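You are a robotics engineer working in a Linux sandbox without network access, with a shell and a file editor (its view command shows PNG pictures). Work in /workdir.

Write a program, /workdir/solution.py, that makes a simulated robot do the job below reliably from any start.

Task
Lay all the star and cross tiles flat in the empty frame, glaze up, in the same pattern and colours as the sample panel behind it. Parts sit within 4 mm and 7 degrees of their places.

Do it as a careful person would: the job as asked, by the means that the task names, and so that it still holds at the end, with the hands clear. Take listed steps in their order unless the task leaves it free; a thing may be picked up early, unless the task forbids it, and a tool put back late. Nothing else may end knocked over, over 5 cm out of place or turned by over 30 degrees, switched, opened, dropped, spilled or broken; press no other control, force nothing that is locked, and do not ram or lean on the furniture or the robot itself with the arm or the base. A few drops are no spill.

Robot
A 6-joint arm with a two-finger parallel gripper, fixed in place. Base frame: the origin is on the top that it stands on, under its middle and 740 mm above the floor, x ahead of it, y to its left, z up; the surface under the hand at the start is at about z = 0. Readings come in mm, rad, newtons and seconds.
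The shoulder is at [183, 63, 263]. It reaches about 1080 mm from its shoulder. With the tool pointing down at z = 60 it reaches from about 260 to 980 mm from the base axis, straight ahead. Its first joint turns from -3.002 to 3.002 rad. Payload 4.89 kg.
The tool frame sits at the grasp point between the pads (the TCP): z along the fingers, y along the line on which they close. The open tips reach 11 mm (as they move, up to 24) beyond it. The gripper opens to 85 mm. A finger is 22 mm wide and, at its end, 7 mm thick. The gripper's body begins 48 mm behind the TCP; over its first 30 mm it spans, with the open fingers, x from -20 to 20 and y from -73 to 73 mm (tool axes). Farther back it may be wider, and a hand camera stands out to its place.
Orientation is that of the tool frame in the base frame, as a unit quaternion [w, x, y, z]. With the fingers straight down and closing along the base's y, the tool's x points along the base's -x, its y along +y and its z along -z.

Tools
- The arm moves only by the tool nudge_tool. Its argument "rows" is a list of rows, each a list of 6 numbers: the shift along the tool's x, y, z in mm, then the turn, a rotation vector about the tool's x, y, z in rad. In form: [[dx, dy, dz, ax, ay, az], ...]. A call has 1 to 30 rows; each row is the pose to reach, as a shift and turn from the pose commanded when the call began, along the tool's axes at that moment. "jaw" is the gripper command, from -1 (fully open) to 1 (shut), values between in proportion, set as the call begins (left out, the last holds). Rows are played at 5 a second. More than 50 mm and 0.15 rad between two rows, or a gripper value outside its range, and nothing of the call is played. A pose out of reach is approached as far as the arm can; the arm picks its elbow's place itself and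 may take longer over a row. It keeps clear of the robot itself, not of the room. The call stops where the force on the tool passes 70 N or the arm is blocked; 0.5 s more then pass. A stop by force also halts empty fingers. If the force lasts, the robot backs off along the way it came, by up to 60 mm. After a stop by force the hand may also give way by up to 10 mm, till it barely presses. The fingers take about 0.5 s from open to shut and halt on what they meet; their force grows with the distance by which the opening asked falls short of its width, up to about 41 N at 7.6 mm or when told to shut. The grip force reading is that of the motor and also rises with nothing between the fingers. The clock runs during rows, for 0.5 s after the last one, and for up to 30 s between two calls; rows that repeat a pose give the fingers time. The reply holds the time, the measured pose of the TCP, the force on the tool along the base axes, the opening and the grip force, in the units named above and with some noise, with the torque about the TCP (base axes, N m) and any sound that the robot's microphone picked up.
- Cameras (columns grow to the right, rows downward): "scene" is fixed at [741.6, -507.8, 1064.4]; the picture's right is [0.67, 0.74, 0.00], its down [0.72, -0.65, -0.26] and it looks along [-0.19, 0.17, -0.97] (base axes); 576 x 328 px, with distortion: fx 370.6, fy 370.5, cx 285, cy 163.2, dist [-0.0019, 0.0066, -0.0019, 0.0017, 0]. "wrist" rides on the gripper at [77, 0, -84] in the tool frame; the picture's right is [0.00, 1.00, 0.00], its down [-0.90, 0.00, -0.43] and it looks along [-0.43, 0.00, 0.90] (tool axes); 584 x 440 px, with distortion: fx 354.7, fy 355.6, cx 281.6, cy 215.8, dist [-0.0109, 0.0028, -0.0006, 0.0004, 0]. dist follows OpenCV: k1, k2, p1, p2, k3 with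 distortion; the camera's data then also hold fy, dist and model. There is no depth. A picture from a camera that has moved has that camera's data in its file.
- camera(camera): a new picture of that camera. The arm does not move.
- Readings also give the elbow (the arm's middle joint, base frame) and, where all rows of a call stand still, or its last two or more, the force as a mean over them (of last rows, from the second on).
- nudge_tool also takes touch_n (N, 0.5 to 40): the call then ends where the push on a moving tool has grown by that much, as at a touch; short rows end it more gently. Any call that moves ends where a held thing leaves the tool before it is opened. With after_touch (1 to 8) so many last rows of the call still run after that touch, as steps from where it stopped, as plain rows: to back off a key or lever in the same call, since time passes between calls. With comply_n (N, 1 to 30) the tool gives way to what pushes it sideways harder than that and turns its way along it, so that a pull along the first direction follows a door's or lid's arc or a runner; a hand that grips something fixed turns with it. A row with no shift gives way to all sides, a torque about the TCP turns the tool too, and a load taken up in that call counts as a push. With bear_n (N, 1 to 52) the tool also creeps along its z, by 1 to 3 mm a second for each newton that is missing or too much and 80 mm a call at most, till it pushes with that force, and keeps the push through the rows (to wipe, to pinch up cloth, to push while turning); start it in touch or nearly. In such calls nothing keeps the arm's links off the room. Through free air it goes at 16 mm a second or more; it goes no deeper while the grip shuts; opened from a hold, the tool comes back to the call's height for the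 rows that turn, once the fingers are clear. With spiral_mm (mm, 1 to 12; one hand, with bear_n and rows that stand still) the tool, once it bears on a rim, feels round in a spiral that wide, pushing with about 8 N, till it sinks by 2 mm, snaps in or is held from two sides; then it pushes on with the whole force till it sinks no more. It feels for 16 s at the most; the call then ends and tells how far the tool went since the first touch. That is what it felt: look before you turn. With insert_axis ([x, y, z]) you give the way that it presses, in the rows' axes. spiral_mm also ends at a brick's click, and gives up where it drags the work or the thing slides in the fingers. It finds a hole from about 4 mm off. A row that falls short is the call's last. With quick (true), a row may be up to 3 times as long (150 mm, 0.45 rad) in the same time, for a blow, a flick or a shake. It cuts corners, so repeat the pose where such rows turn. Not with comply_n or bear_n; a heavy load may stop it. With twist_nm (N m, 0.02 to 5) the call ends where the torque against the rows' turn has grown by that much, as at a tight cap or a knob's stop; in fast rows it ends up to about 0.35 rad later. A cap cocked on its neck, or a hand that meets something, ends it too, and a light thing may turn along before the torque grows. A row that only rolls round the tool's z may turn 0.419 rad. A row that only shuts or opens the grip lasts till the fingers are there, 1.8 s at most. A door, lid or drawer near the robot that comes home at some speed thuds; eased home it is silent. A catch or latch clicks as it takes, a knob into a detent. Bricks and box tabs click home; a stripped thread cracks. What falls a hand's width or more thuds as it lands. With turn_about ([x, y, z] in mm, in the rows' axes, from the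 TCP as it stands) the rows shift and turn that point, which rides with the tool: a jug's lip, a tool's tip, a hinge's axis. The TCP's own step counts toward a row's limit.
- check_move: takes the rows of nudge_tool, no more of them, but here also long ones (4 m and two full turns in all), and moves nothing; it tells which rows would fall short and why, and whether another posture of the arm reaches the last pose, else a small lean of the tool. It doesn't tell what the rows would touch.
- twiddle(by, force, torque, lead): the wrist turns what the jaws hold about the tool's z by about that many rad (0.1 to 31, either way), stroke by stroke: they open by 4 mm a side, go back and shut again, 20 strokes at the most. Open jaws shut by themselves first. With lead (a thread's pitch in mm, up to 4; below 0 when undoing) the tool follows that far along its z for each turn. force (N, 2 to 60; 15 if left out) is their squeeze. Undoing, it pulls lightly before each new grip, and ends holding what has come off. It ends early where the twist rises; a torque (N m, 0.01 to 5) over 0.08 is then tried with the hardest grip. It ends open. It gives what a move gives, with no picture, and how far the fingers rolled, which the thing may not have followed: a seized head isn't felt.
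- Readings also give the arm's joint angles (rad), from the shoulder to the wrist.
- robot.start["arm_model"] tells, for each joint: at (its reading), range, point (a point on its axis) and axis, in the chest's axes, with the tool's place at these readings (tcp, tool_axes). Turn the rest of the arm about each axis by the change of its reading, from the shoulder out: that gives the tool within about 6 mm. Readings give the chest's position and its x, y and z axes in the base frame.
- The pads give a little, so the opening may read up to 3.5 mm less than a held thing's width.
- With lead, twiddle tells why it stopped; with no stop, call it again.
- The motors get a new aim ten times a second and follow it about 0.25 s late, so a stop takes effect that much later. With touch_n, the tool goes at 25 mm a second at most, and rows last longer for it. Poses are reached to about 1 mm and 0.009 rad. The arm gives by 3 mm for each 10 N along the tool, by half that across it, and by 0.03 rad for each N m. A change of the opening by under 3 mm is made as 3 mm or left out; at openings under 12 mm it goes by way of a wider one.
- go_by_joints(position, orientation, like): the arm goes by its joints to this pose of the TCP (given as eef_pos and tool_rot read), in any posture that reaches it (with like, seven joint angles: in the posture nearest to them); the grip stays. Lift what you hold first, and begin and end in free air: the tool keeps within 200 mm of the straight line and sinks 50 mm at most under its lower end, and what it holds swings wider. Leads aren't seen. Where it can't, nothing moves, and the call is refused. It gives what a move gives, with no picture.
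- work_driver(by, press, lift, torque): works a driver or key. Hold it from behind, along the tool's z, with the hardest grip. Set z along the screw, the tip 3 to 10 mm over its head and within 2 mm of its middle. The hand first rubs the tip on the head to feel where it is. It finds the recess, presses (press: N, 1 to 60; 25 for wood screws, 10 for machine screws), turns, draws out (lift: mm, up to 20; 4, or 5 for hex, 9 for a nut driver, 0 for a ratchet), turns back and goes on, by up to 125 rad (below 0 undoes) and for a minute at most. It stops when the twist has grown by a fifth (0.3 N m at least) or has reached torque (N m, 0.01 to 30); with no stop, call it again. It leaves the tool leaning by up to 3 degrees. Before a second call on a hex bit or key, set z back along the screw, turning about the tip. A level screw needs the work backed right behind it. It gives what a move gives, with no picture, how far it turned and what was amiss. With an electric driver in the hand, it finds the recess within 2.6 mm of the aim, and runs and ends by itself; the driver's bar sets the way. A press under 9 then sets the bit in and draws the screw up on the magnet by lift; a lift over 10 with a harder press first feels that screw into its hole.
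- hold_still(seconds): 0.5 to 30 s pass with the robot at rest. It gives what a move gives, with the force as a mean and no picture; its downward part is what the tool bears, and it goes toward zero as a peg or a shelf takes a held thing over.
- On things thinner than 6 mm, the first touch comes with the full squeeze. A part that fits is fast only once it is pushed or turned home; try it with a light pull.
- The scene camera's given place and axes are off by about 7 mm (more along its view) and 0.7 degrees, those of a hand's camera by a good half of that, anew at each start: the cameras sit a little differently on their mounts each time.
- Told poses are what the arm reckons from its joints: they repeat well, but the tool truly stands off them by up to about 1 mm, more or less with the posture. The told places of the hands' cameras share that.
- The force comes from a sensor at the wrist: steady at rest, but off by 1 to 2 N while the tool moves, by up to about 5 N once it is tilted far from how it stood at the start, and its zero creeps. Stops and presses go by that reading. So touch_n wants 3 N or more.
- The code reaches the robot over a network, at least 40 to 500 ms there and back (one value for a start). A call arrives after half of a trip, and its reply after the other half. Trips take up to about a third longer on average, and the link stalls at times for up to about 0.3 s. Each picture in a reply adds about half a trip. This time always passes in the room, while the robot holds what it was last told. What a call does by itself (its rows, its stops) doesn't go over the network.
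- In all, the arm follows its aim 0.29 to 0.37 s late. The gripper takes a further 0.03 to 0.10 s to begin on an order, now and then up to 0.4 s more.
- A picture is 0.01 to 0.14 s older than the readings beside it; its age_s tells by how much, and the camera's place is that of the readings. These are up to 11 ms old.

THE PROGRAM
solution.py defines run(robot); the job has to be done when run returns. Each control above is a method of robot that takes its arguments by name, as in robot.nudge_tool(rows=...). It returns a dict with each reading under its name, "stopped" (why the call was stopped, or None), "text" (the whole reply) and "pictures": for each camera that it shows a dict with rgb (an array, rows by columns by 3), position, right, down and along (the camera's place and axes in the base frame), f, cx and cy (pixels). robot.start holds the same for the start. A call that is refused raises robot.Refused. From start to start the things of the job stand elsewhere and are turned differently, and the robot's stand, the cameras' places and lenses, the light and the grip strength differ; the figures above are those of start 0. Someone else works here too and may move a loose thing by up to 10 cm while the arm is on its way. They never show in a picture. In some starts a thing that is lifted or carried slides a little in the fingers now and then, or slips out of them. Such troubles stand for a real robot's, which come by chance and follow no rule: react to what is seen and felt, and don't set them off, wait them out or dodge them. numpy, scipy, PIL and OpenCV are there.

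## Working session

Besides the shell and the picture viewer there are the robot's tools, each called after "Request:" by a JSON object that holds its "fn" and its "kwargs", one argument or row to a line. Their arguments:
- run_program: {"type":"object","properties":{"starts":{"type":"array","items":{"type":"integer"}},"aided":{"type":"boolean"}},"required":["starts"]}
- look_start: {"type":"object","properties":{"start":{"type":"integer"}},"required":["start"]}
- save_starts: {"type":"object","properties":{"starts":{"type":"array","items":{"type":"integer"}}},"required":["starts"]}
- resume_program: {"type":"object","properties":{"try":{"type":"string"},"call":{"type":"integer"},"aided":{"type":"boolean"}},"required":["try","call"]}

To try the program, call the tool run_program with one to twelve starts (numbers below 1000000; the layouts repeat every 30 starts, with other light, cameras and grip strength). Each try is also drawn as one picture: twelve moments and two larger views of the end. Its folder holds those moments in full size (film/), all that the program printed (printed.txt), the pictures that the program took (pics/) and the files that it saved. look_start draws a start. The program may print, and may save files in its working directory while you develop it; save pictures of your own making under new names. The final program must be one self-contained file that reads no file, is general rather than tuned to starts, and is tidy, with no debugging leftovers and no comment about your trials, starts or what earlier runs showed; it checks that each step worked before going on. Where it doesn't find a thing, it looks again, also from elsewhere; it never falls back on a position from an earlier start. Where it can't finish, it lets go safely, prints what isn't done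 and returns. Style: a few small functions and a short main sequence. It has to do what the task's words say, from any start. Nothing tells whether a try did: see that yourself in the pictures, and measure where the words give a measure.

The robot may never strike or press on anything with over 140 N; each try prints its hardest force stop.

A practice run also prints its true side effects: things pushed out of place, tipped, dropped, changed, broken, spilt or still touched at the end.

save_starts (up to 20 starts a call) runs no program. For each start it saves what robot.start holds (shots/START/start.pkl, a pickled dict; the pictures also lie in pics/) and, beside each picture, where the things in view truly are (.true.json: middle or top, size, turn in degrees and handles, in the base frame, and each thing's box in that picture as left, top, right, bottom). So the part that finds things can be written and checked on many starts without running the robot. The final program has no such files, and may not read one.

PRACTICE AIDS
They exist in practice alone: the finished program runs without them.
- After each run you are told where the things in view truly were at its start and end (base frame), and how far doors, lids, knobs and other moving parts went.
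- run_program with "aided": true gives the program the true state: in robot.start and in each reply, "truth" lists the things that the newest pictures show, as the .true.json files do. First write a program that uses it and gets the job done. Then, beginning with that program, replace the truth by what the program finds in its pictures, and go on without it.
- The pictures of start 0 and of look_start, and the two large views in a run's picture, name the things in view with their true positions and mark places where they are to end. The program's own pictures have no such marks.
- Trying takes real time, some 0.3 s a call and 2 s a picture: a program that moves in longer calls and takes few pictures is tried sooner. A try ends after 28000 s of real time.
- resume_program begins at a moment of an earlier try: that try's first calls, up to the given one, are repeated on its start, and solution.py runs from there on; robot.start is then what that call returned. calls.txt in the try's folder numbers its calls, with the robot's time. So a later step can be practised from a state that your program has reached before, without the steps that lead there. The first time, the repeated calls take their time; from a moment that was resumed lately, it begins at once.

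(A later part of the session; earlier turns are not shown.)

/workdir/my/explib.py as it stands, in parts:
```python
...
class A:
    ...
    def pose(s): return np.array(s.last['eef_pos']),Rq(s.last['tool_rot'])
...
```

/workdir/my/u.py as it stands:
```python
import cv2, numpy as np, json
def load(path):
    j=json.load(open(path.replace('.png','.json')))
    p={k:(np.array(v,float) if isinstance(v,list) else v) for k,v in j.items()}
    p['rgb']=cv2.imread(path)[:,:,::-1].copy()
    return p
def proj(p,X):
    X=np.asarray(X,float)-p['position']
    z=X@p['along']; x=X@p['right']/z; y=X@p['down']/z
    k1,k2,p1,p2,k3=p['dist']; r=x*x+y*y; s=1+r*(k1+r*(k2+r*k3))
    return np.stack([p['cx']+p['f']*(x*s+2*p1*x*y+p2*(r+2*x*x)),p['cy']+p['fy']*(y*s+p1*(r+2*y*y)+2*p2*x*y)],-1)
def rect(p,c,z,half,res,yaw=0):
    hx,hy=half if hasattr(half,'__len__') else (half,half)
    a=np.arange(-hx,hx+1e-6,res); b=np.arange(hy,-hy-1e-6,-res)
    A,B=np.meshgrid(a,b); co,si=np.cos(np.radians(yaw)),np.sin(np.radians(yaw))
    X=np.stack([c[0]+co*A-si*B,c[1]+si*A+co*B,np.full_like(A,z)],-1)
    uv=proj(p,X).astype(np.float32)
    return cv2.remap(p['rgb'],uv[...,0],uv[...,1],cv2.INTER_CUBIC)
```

View /workdir/my/m1.png

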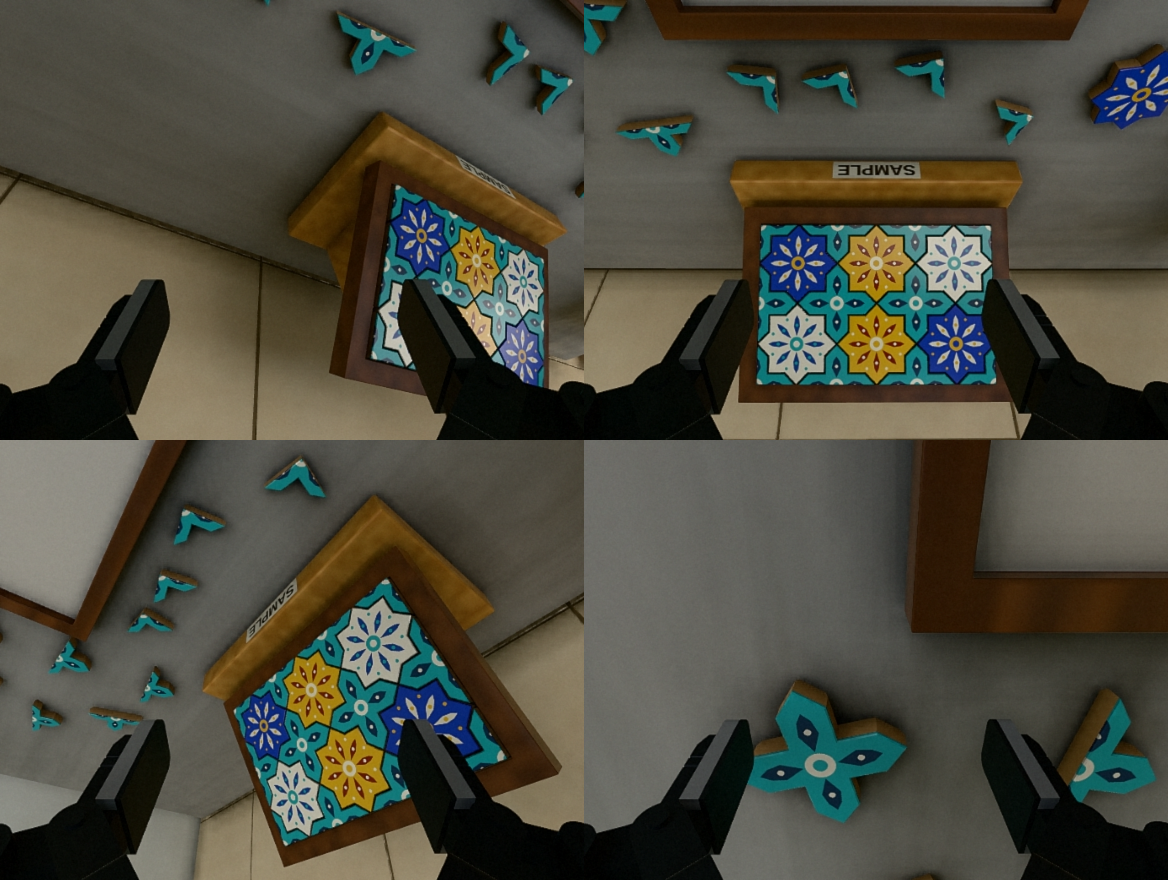

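```bash
cd /workdir/my; cat > ba.py <<'E'
import pickle,cv2,numpy as np
from scipy.optimize import least_squares
from scipy.spatial.transform import Rotation as Rot
from scipy.ndimage import gaussian_filter1d
from u import proj,rect
L=pickle.load(open('/workdir/runs/004_start0/log.pkl','rb'))
def cal(p,c):
    q=dict(p); R=np.c_[p['right'],p['down'],p['along']]
    u,_,v=np.linalg.svd(R); R=u@v
    q['position']=p['position']+R@c[3:6]; R=R@Rot.from_rotvec(c[:3]).as_matrix()
    q['right'],q['down'],q['along']=R.T; return q
s=40/2**.5; w=40-s
STAR=np.array([[np.cos(a*np.pi/8),np.sin(a*np.pi/8)] for a in range(16)])*np.array([40,s/np.cos(np.pi/8)]*8)[:,None]
arm=np.array([[s,-w],[40,0],[s,w],[w,w]])
CROSS=np.vstack([arm@np.linalg.matrix_power(np.array([[0,1],[-1,0]]),k) for k in range(4)])
EDGE=np.array([[-40,0],[40,0],[s,w],[w,w],[w,s],[0,40],[-w,s],[-w,w],[-s,w]])
CORNER=np.array([[0,0],[40,0],[s,w],[w,w],[w,s],[0,40]])
def box(a,b): return np.array([[-a,-b],[a,-b],[a,b],[-a,b]],float)
def samples(P,step,m):
    X=[];N=[];I=[]
    for i,(a,b) in enumerate(zip(P,np.roll(P,-1,0))):
        l=np.linalg.norm(b-a); t=(b-a)/l
        for d in np.linspace(m,l-m,max(2,int((l-2*m)/step)+1)):
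            X.append(a+t*d);N.append([t[1],-t[0]]);I.append(i)
    return np.array(X),np.array(N),np.array(I)
def world(X,pose,z):
    c,s=np.cos(pose[2]),np.sin(pose[2])
    return np.c_[X@np.array([[c,s],[-s,c]])+pose[:2],np.full(len(X),z)]
def meas(p,X,N,pose,z,d,reach):
    a=proj(p,world(X,pose,z)); b=proj(p,world(X+N,pose,z)); T=np.c_[-N[:,1],N[:,0]]
    t=proj(p,world(X+T,pose,z))-a; t/=np.linalg.norm(t,axis=1)[:,None]
    n=np.c_[t[:,1],-t[:,0]]; n*=np.sign(((b-a)*n).sum(1))[:,None]
    o=np.arange(-reach,reach+.01,.25)
    uv=(a[:,None]+o[None,:,None]*n[:,None]).astype(np.float32)
    im=p['rgb'].astype(np.float32)@np.array(d,np.float32)
    pr=cv2.remap(im,uv[...,0],uv[...,1],cv2.INTER_LINEAR)
    g=-gaussian_filter1d(pr,3,axis=1,order=1,mode='nearest')*4
    k=g.argmax(1); ok=(k>0)&(k<len(o)-1)&(uv.min((1,2))>1)&(uv[...,0].max(1)<582)&(uv[...,1].max(1)<438); k=k.clip(1,len(o)-2); i=np.arange(len(k))
    dd=(g[i,k-1]-g[i,k+1])/(2*(g[i,k-1]-2*g[i,k]+g[i,k+1])-1e-9)
    off=o[k]+dd*.25; ok&=g[i,k]>6
    m=a+off[:,None]*n
    ok&=~((m[:,1]>270)&(abs(m[:,0]-282)>105))
    return m,n,ok
TEAL=(-1,.5,.5)
objs=[('star',STAR,(328,-373,-11),14,(.7,.5,-.7)),('edge',EDGE,(741.3,-153.7,-5),14,TEAL),('cross',CROSS,(735,-352,15),14,TEAL),('fo',box(138.5,98.5),(542,-233,0),25,(1,-.3,-1)),('fi',box(120.5,80.5),(542,-233,0),25,(0,-.5,-.5))]
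if __name__=='__main__':
    ims=[rect(L[i][1],(720,-345),14,60,.3) for i in (15,16,17)]
    cv2.imwrite('m1.png',np.hstack(ims)[:,:,::-1])
E
python3 ba.py
```

```text
(no output)
```

View /workdir/my/m1.png

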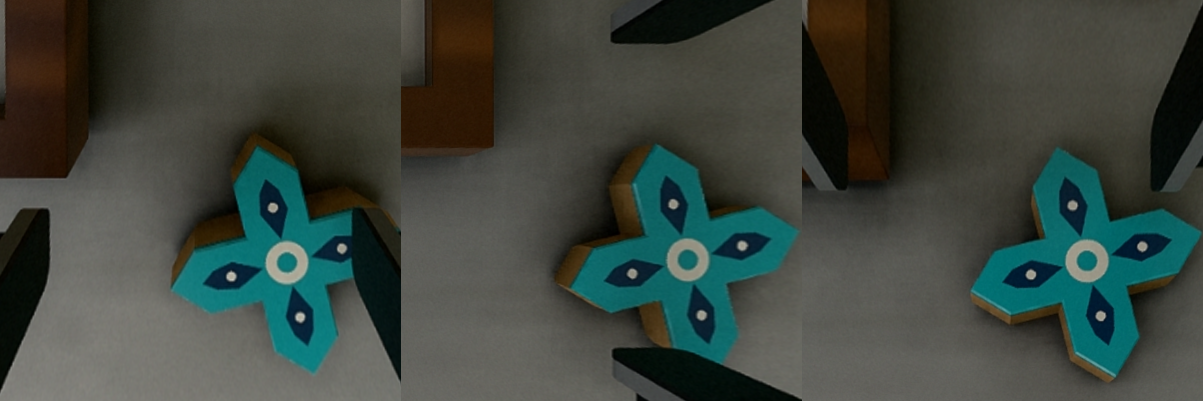

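```bash
cd /workdir/my; cat > ba2.py <<'E'
from ba import *
objs[2]=('cross',CROSS,(745.5,-363,14),14,TEAL)
use={'star':range(0,6),'edge':[12,13,14],'cross':[15,16,17],'fo':range(6,12),'fi':range(6,12)}
S={o[0]:samples(o[1],2.5 if o[0][0]!='f' else 5,4.5) for o in objs}
x=np.r_[np.zeros(6),np.concatenate([[o[2][0],o[2][1],np.radians(o[2][2])] for o in objs[:4]]),[2.5,2.5,2.5,0,0],14,14,1.5]
def par(x,k):
    pose=x[6+3*min(k,3):9+3*min(k,3)]; X,N,I=S[objs[k][0]]
    ins=np.full(len(X),x[18+k])
    if k==1: ins[I==0]=x[25]
    return X-N*ins[:,None],N,pose,[x[23],x[24],x[24],25,25][k]
for it,reach in enumerate([8,5,3,2,2]):
    M=[]
    for k,o in enumerate(objs):
        for v in use[o[0]]:
            X,N,pose,z=par(x,k)
            m,n,ok=meas(cal(L[v][1],x[:6]),X,N,pose,z,o[4],reach)
            if k>=3: # only silhouette edges facing away from camera
                W=world(X,pose,z); Nw=world(N,[0,0,pose[2]],0); face=((L[v][1]['position']-W)*Nw).sum(1)
                ok&=(face<0) if k==3 else (face>0)
            M.append((k,v,m,n,ok))
    def res(x,split=False):
        r=[]
        for k,v,m,n,ok in M:
            X,N,pose,z=par(x,k)
            r.append(((proj(cal(L[v][1],x[:6]),world(X,pose,z))-m)*n).sum(1)[ok])
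        return r if split else np.concatenate(r)
    x=least_squares(res,x,loss='cauchy',f_scale=.4,x_scale='jac').x
    print(np.round(x,3),np.median(abs(res(x))))
for (k,v,*_),r in zip(M,res(x,True)): print(objs[k][0],v,len(r),np.round(np.median(abs(r)),2) if len(r) else 0)
np.save('x.npy',x)
ims=[]
for k,v,c in [(0,0,0),(0,1,0),(2,17,0),(1,13,0)]:
    p=cal(L[v][1],x[:6]); X,N,pose,z=par(x,k)
    c=proj(p,world(np.array([[0,18. if k==1 else 0]]),pose,z))[0].astype(int)
    im=cv2.resize(cv2.getRectSubPix(p['rgb'],(221,221),(float(c[0]),float(c[1]))),None,fx=3,fy=3,interpolation=cv2.INTER_CUBIC)
    X0,N0,_=S[objs[k][0]]
    for pts,col in [(world(X,pose,z),(255,0,0)),(world(X0-N0,pose,0),(255,255,255))]:
        for u in (proj(p,pts)-c+110+.5)*3-.5: cv2.circle(im,tuple(np.round(u).astype(int)),1,col,-1)
    ims.append(im)
cv2.imwrite('m1.png',np.vstack([np.hstack(ims[:2]),np.hstack(ims[2:])])[:,:,::-1])
E
python3 ba2.py
```

```text
[-0.00000e+00 -0.00000e+00  0.00000e+00 -0.00000e+00  0.00000e+00
 -0.00000e+00  3.28000e+02 -3.73000e+02 -1.92000e-01  7.41300e+02
 -1.53700e+02 -8.70000e-02  7.45500e+02 -3.63000e+02  2.44000e-01
  5.42213e+02 -2.33233e+02 -5.00000e-03  2.50000e+00  2.50000e+00
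  2.50000e+00  2.21300e+00  0.00000e+00  1.40000e+01  1.40000e+01
  1.50000e+00] 1.7543290462329475
[-1.000000e-02  6.000000e-03  3.000000e-03 -1.278000e+00 -2.653000e+00
 -9.334000e+00  3.284320e+02 -3.726860e+02 -1.900000e-01  7.409090e+02
 -1.533720e+02 -8.500000e-02  7.472100e+02 -3.646940e+02  2.450000e-01
  5.416200e+02 -2.326030e+02  2.000000e-03  1.123000e+00  1.054000e+00
  9.940000e-01  2.080000e-01 -1.833407e+03  1.428700e+01  1.397000e+01
  7.650000e-01] 0.16355944230258107
[-1.0000000e-02  7.0000000e-03  2.0000000e-03 -1.4720000e+00
 -2.6150000e+00 -9.9620000e+00  3.2844900e+02 -3.7267000e+02
 -1.8800000e-01  7.4087000e+02 -1.5335500e+02 -8.3000000e-02
  7.4736700e+02 -3.6471800e+02  2.4600000e-01  5.4153700e+02
 -2.3259900e+02  3.0000000e-03  1.0480000e+00  9.3800000e-01
  9.1500000e-01  2.2000000e-02  1.8269429e+04  1.4520000e+01
  1.4148000e+01  7.8300000e-01] 0.15057751126168936
[-1.00000000e-02  7.00000000e-03  2.00000000e-03 -1.47600000e+00
 -2.61700000e+00 -9.96400000e+00  3.28451000e+02 -3.72670000e+02
 -1.88000000e-01  7.40869000e+02 -1.53358000e+02 -8.40000000e-02
  7.47369000e+02 -3.64717000e+02  2.46000000e-01  5.41538000e+02
 -2.32598000e+02  3.00000000e-03  1.04600000e+00  9.36000000e-01
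  9.15000000e-01  2.10000000e-02 -5.86841244e+05  1.45190000e+01
  1.41350000e+01  8.04000000e-01] 0.14186044207058232
[-1.00000000e-02  7.00000000e-03  2.00000000e-03 -1.47700000e+00
 -2.61600000e+00 -9.96500000e+00  3.28451000e+02 -3.72670000e+02
 -1.88000000e-01  7.40870000e+02 -1.53361000e+02 -8.40000000e-02
  7.47369000e+02 -3.64718000e+02  2.46000000e-01  5.41538000e+02
 -2.32598000e+02  3.00000000e-03  1.04700000e+00  9.34000000e-01
  9.15000000e-01  2.00000000e-02  1.17494502e+06  1.45210000e+01
  1.41350000e+01  8.10000000e-01] 0.14076166023500006
star 0 64 0.41
star 1 64 0.21
star 2 64 0.12
star 3 64 0.13
star 4 64 0.1
star 5 64 0.41
edge 12 61 0.14
edge 13 57 0.34
edge 14 58 0.24
cross 15 49 0.33
cross 16 55 0.27
cross 17 64 0.15
fo 6 184 0.08
fo 7 126 0.14
fo 8 146 0.18
fo 9 126 0.08
fo 10 184 0.12
fo 11 140 0.1
fi 6 0 0
fi 7 0 0
fi 8 0 0
fi 9 0 0
fi 10 0 0
fi 11 0 0
```

View /workdir/my/m1.png

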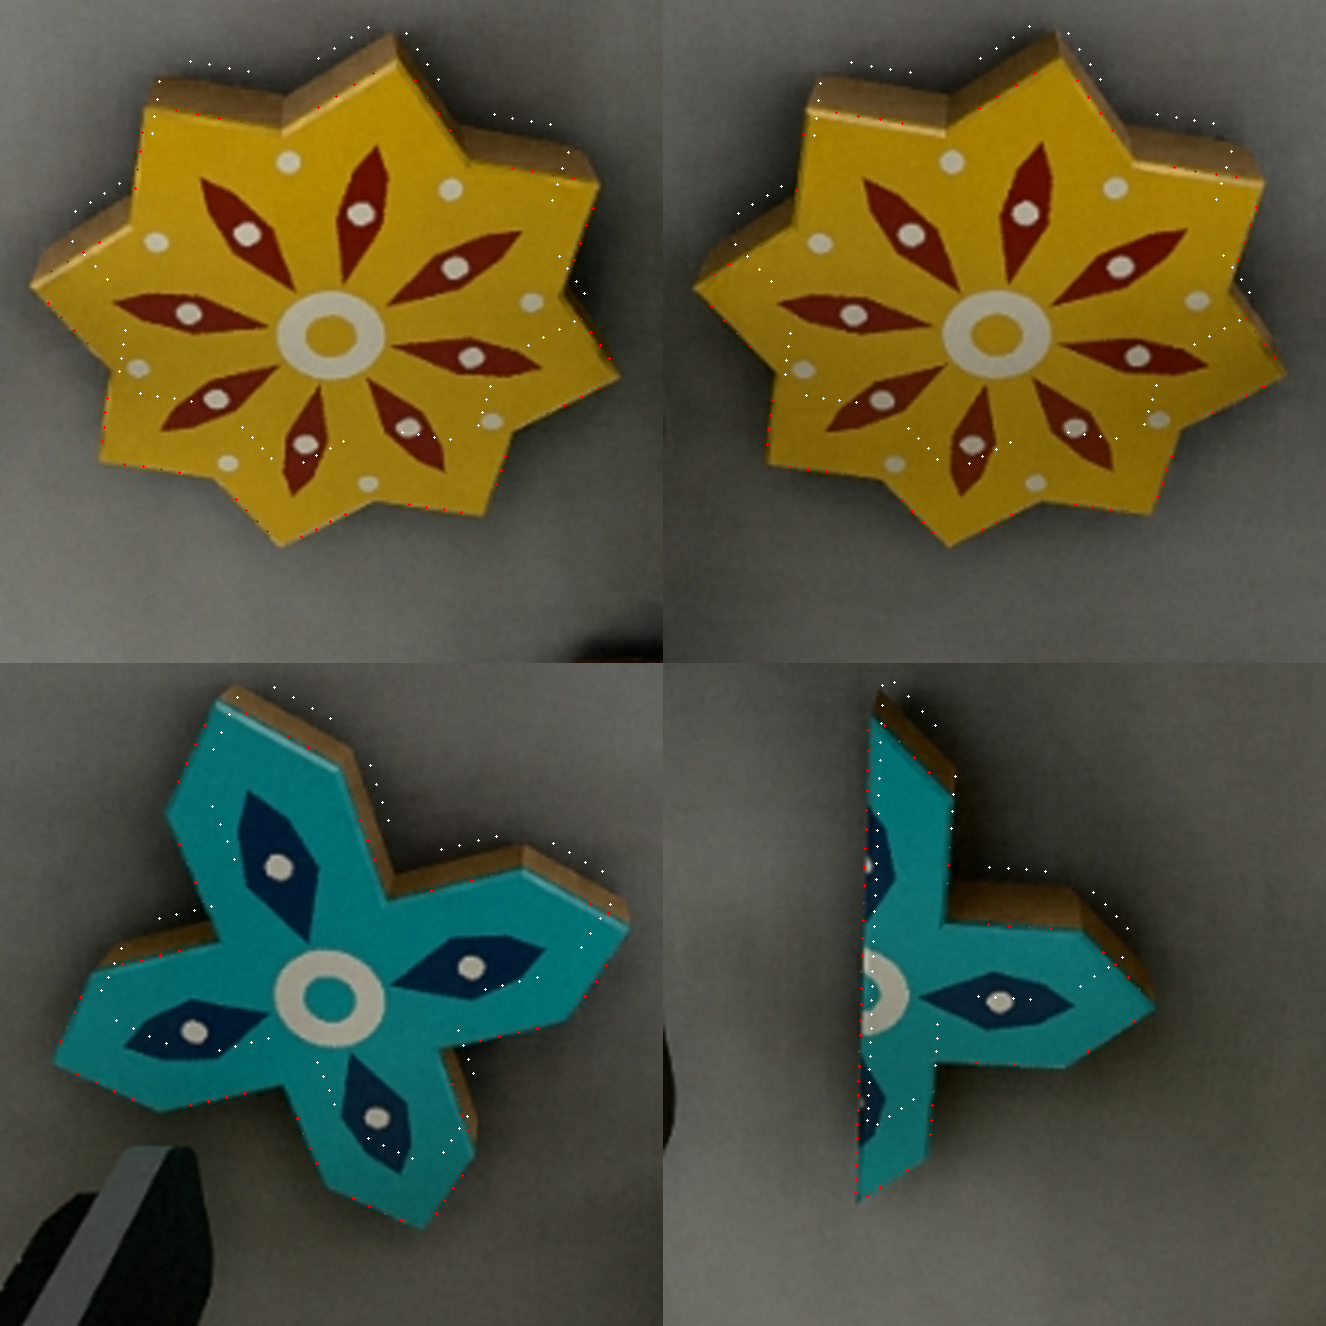

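```bash
cd /workdir/my; cat > ba3.py <<'E'
from ba import *
x=np.load('x.npy'); c=x[:6]
np.set_printoptions(suppress=True,precision=2)
# frame inner
X,N,I=samples(box(120.5,80.5),4,4); pose=x[15:18]
for v in range(6,12):
    p=cal(L[v][1],c); out=[]
    for e in range(4):
        k=I==e; W=world(X[k],pose,25); face=((p['position']-W)@world(N[k][:1],[0,0,pose[2]],0)[0]).mean()
        z=25 if face>0 else 16
        m,n,ok=meas(p,X[k],N[k],pose,z,(0,.5,.5),5)
        a=proj(p,world(X[k],pose,z)); b=proj(p,world(X[k]+N[k],pose,z))
        if ok.sum()>5: out.append((e,z,round(float(np.median((((m-a)*n).sum(1)/((b-a)*n).sum(1))[ok])),2)))
    print(v,out)
# bottom inset
for name,P,pose,vs in [('star',STAR,x[6:9],range(6)),('cross',CROSS,x[12:15],[15,16,17]),('edge',EDGE,x[9:12],[12,13,14])]:
    X,N,I=samples(P,2,5); X=X-2*N
    for v in vs:
        p=cal(L[v][1],c); out=[]
        for e in np.unique(I):
            k=I==e; W=world(X[k],pose,0); face=((p['position']-W)@world(N[k][:1],[0,0,pose[2]],0)[0]).mean()
            if face<50: continue
            m,n,ok=meas(p,X[k],N[k],pose,0,(1,0,-1),4)
            a=proj(p,world(X[k],pose,0)); b=proj(p,world(X[k]+N[k],pose,0))
            if ok.sum()>2: out.append((int(e),round(2-float(np.median((((m-a)*n).sum(1)/((b-a)*n).sum(1))[ok])),2)))
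        print(name,v,out)
a=np.mean([rect(cal(L[v][1],c),x[6:8],14.1,40,.125,np.degrees(x[8])) for v in range(6)],0)
b=np.median([np.rot90(rect(cal(L[v][1],c),x[12:14],14.1,40,.125,np.degrees(x[14])),k) for v in (16,17) for k in range(4)],0)
im=np.hstack([a,b]).astype(np.uint8)
for o in (0,641):
    for k in range(0,641,40): im[k,o:o+641:4]=255; im[::4,o+k]=255
cv2.imwrite('m1.png',im[:,:,::-1])
# triangulate
def ray(p,uv):
    n=cv2.undistortPoints(np.array([[uv]],float),np.array([[p['f'],0,p['cx']],[0,p['fy'],p['cy']],[0,0,1]]),np.array(p['dist']))[0,0]
    d=p['right']*n[0]+p['down']*n[1]+p['along']; return d/np.linalg.norm(d)
def tri(obs):
    A=0;b=0
    for v,uv in obs:
        p=cal(L[v][1],c); d=ray(p,uv); M=np.eye(3)-np.outer(d,d); A=A+M; b=b+M@p['position']
    return np.linalg.solve(A,b)
for n,o in dict(blueLow=[(18,(421,235)),(19,(215,263)),(20,(265,288))],yelLow=[(18,(476,260)),(19,(292,263)),(20,(311,249))],whiteLow=[(18,(522,281)),(19,(370,263)),(20,(373,203))],whiteTop=[(19,(211,344)),(20,(296,356))],yelTop=[(19,(292,344)),(20,(349,328))],blueTop=[(18,(521,355)),(19,(372,344))],
   topR=[(18,(346,377)),(19,(155,402)),(20,(285,425))],topRback=[(18,(329,372))]*1+[(19,(155,402))],topL=[(19,(427,402)),(20,(541,339))],baseR=[(18,(383,112)),(19,(150,160)),(20,(203,250))],baseL=[(18,(560,220)),(19,(433,160)),(20,(375,55))]).items(): print(n,tri(o))
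def onz(v,uv,z):
    p=cal(L[v][1],c); d=ray(p,uv); return p['position']+d*(z-p['position'][2])/d[2]
print('wall',onz(19,(30,268),0),onz(19,(550,268),0),onz(18,(100,203),0),'base back',onz(18,(289,219),0),onz(20,(494,170),25))
E
python3 ba3.py
```

```text
6 [(0, 16, 0.15), (1, 16, 0.13), (2, 25, -0.63), (3, 16, -0.05)]
7 [(0, 16, -0.2), (2, 16, -0.02), (3, 16, 0.63)]
8 [(0, 16, -0.35), (1, 16, -0.08), (2, 16, -0.33), (3, 16, -0.3)]
9 [(0, 16, -0.19), (1, 16, 0.49), (2, 16, -0.19)]
10 [(0, 25, -0.54), (1, 16, 0.08), (2, 16, 0.07), (3, 16, 0.05)]
11 [(0, 16, -0.6), (1, 16, 0.03), (2, 16, 0.17), (3, 16, -0.13)]
star 0 [(6, 3.27), (9, 3.22)]
star 1 [(10, 3.13), (13, 3.11)]
star 2 [(6, 3.17), (9, 3.21)]
star 3 [(2, 3.27), (5, 3.21)]
star 4 [(1, 3.14), (14, 3.2)]
star 5 [(2, 3.12), (5, 3.11)]
cross 15 [(5, 3.08), (7, 3.5), (8, 3.07)]
cross 16 [(5, 3.3), (6, 3.39), (8, 3.19), (11, 3.36)]
cross 17 []
edge 12 [(0, 3.15)]
edge 13 [(6, 3.21)]
edge 14 [(5, 3.1), (8, 3.09)]
blueLow [609.75  61.25  97.82]
yelLow [530.01  60.39  96.9 ]
whiteLow [450.21  60.93  96.8 ]
whiteTop [612.08 103.61 166.03]
yelTop [530.13  97.55 168.27]
blueTop [449.83  98.64 167.62]
topR [666.69 129.47 216.16]
topRback [672.29 142.42 212.48]
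topL [398.88 118.86 219.72]
baseR [681.61   9.54  13.72]
baseL [379.8    9.82   6.86]
wall [962.26 277.65   0.  ] [ 79.96 278.82   0.  ] [895.23 283.29   0.  ] base back [676.41 191.01   0.  ] [381.61 194.11  25.  ]
```

View /workdir/my/m1.png

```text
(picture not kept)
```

```bash
cd /workdir/my; cat > lay.py <<'E'
from u import *
ims=[]
for i in range(20):
    t=json.load(open(f'/workdir/shots/{i}/pics/000_scene.true.json'))['things']
    f=[x for x in t if 'frame' in x['name']][0]
    yaw=round(f['yaw']/45)*45
    p=load(f'/workdir/shots/{i}/pics/000_scene.png')
    co,si=np.cos(np.radians(yaw)),np.sin(np.radians(yaw))
    c=np.array(f['centre'][:2])+np.array([-si,co])*100
    im=rect(p,c,0,(750,550),5,yaw)
    for k in range(10,221,20): im[k,::4]=255
    for k in range(10,301,20): im[::4,k]=255
    cv2.putText(im,str(i),(5,20),0,.7,(255,0,0),2)
    ims.append(im)
cv2.imwrite('m2.png',np.vstack([np.hstack(ims[k:k+4]) for k in range(0,20,4)])[:,:,::-1])
E
python3 lay.py
```

```text
(no output)
```

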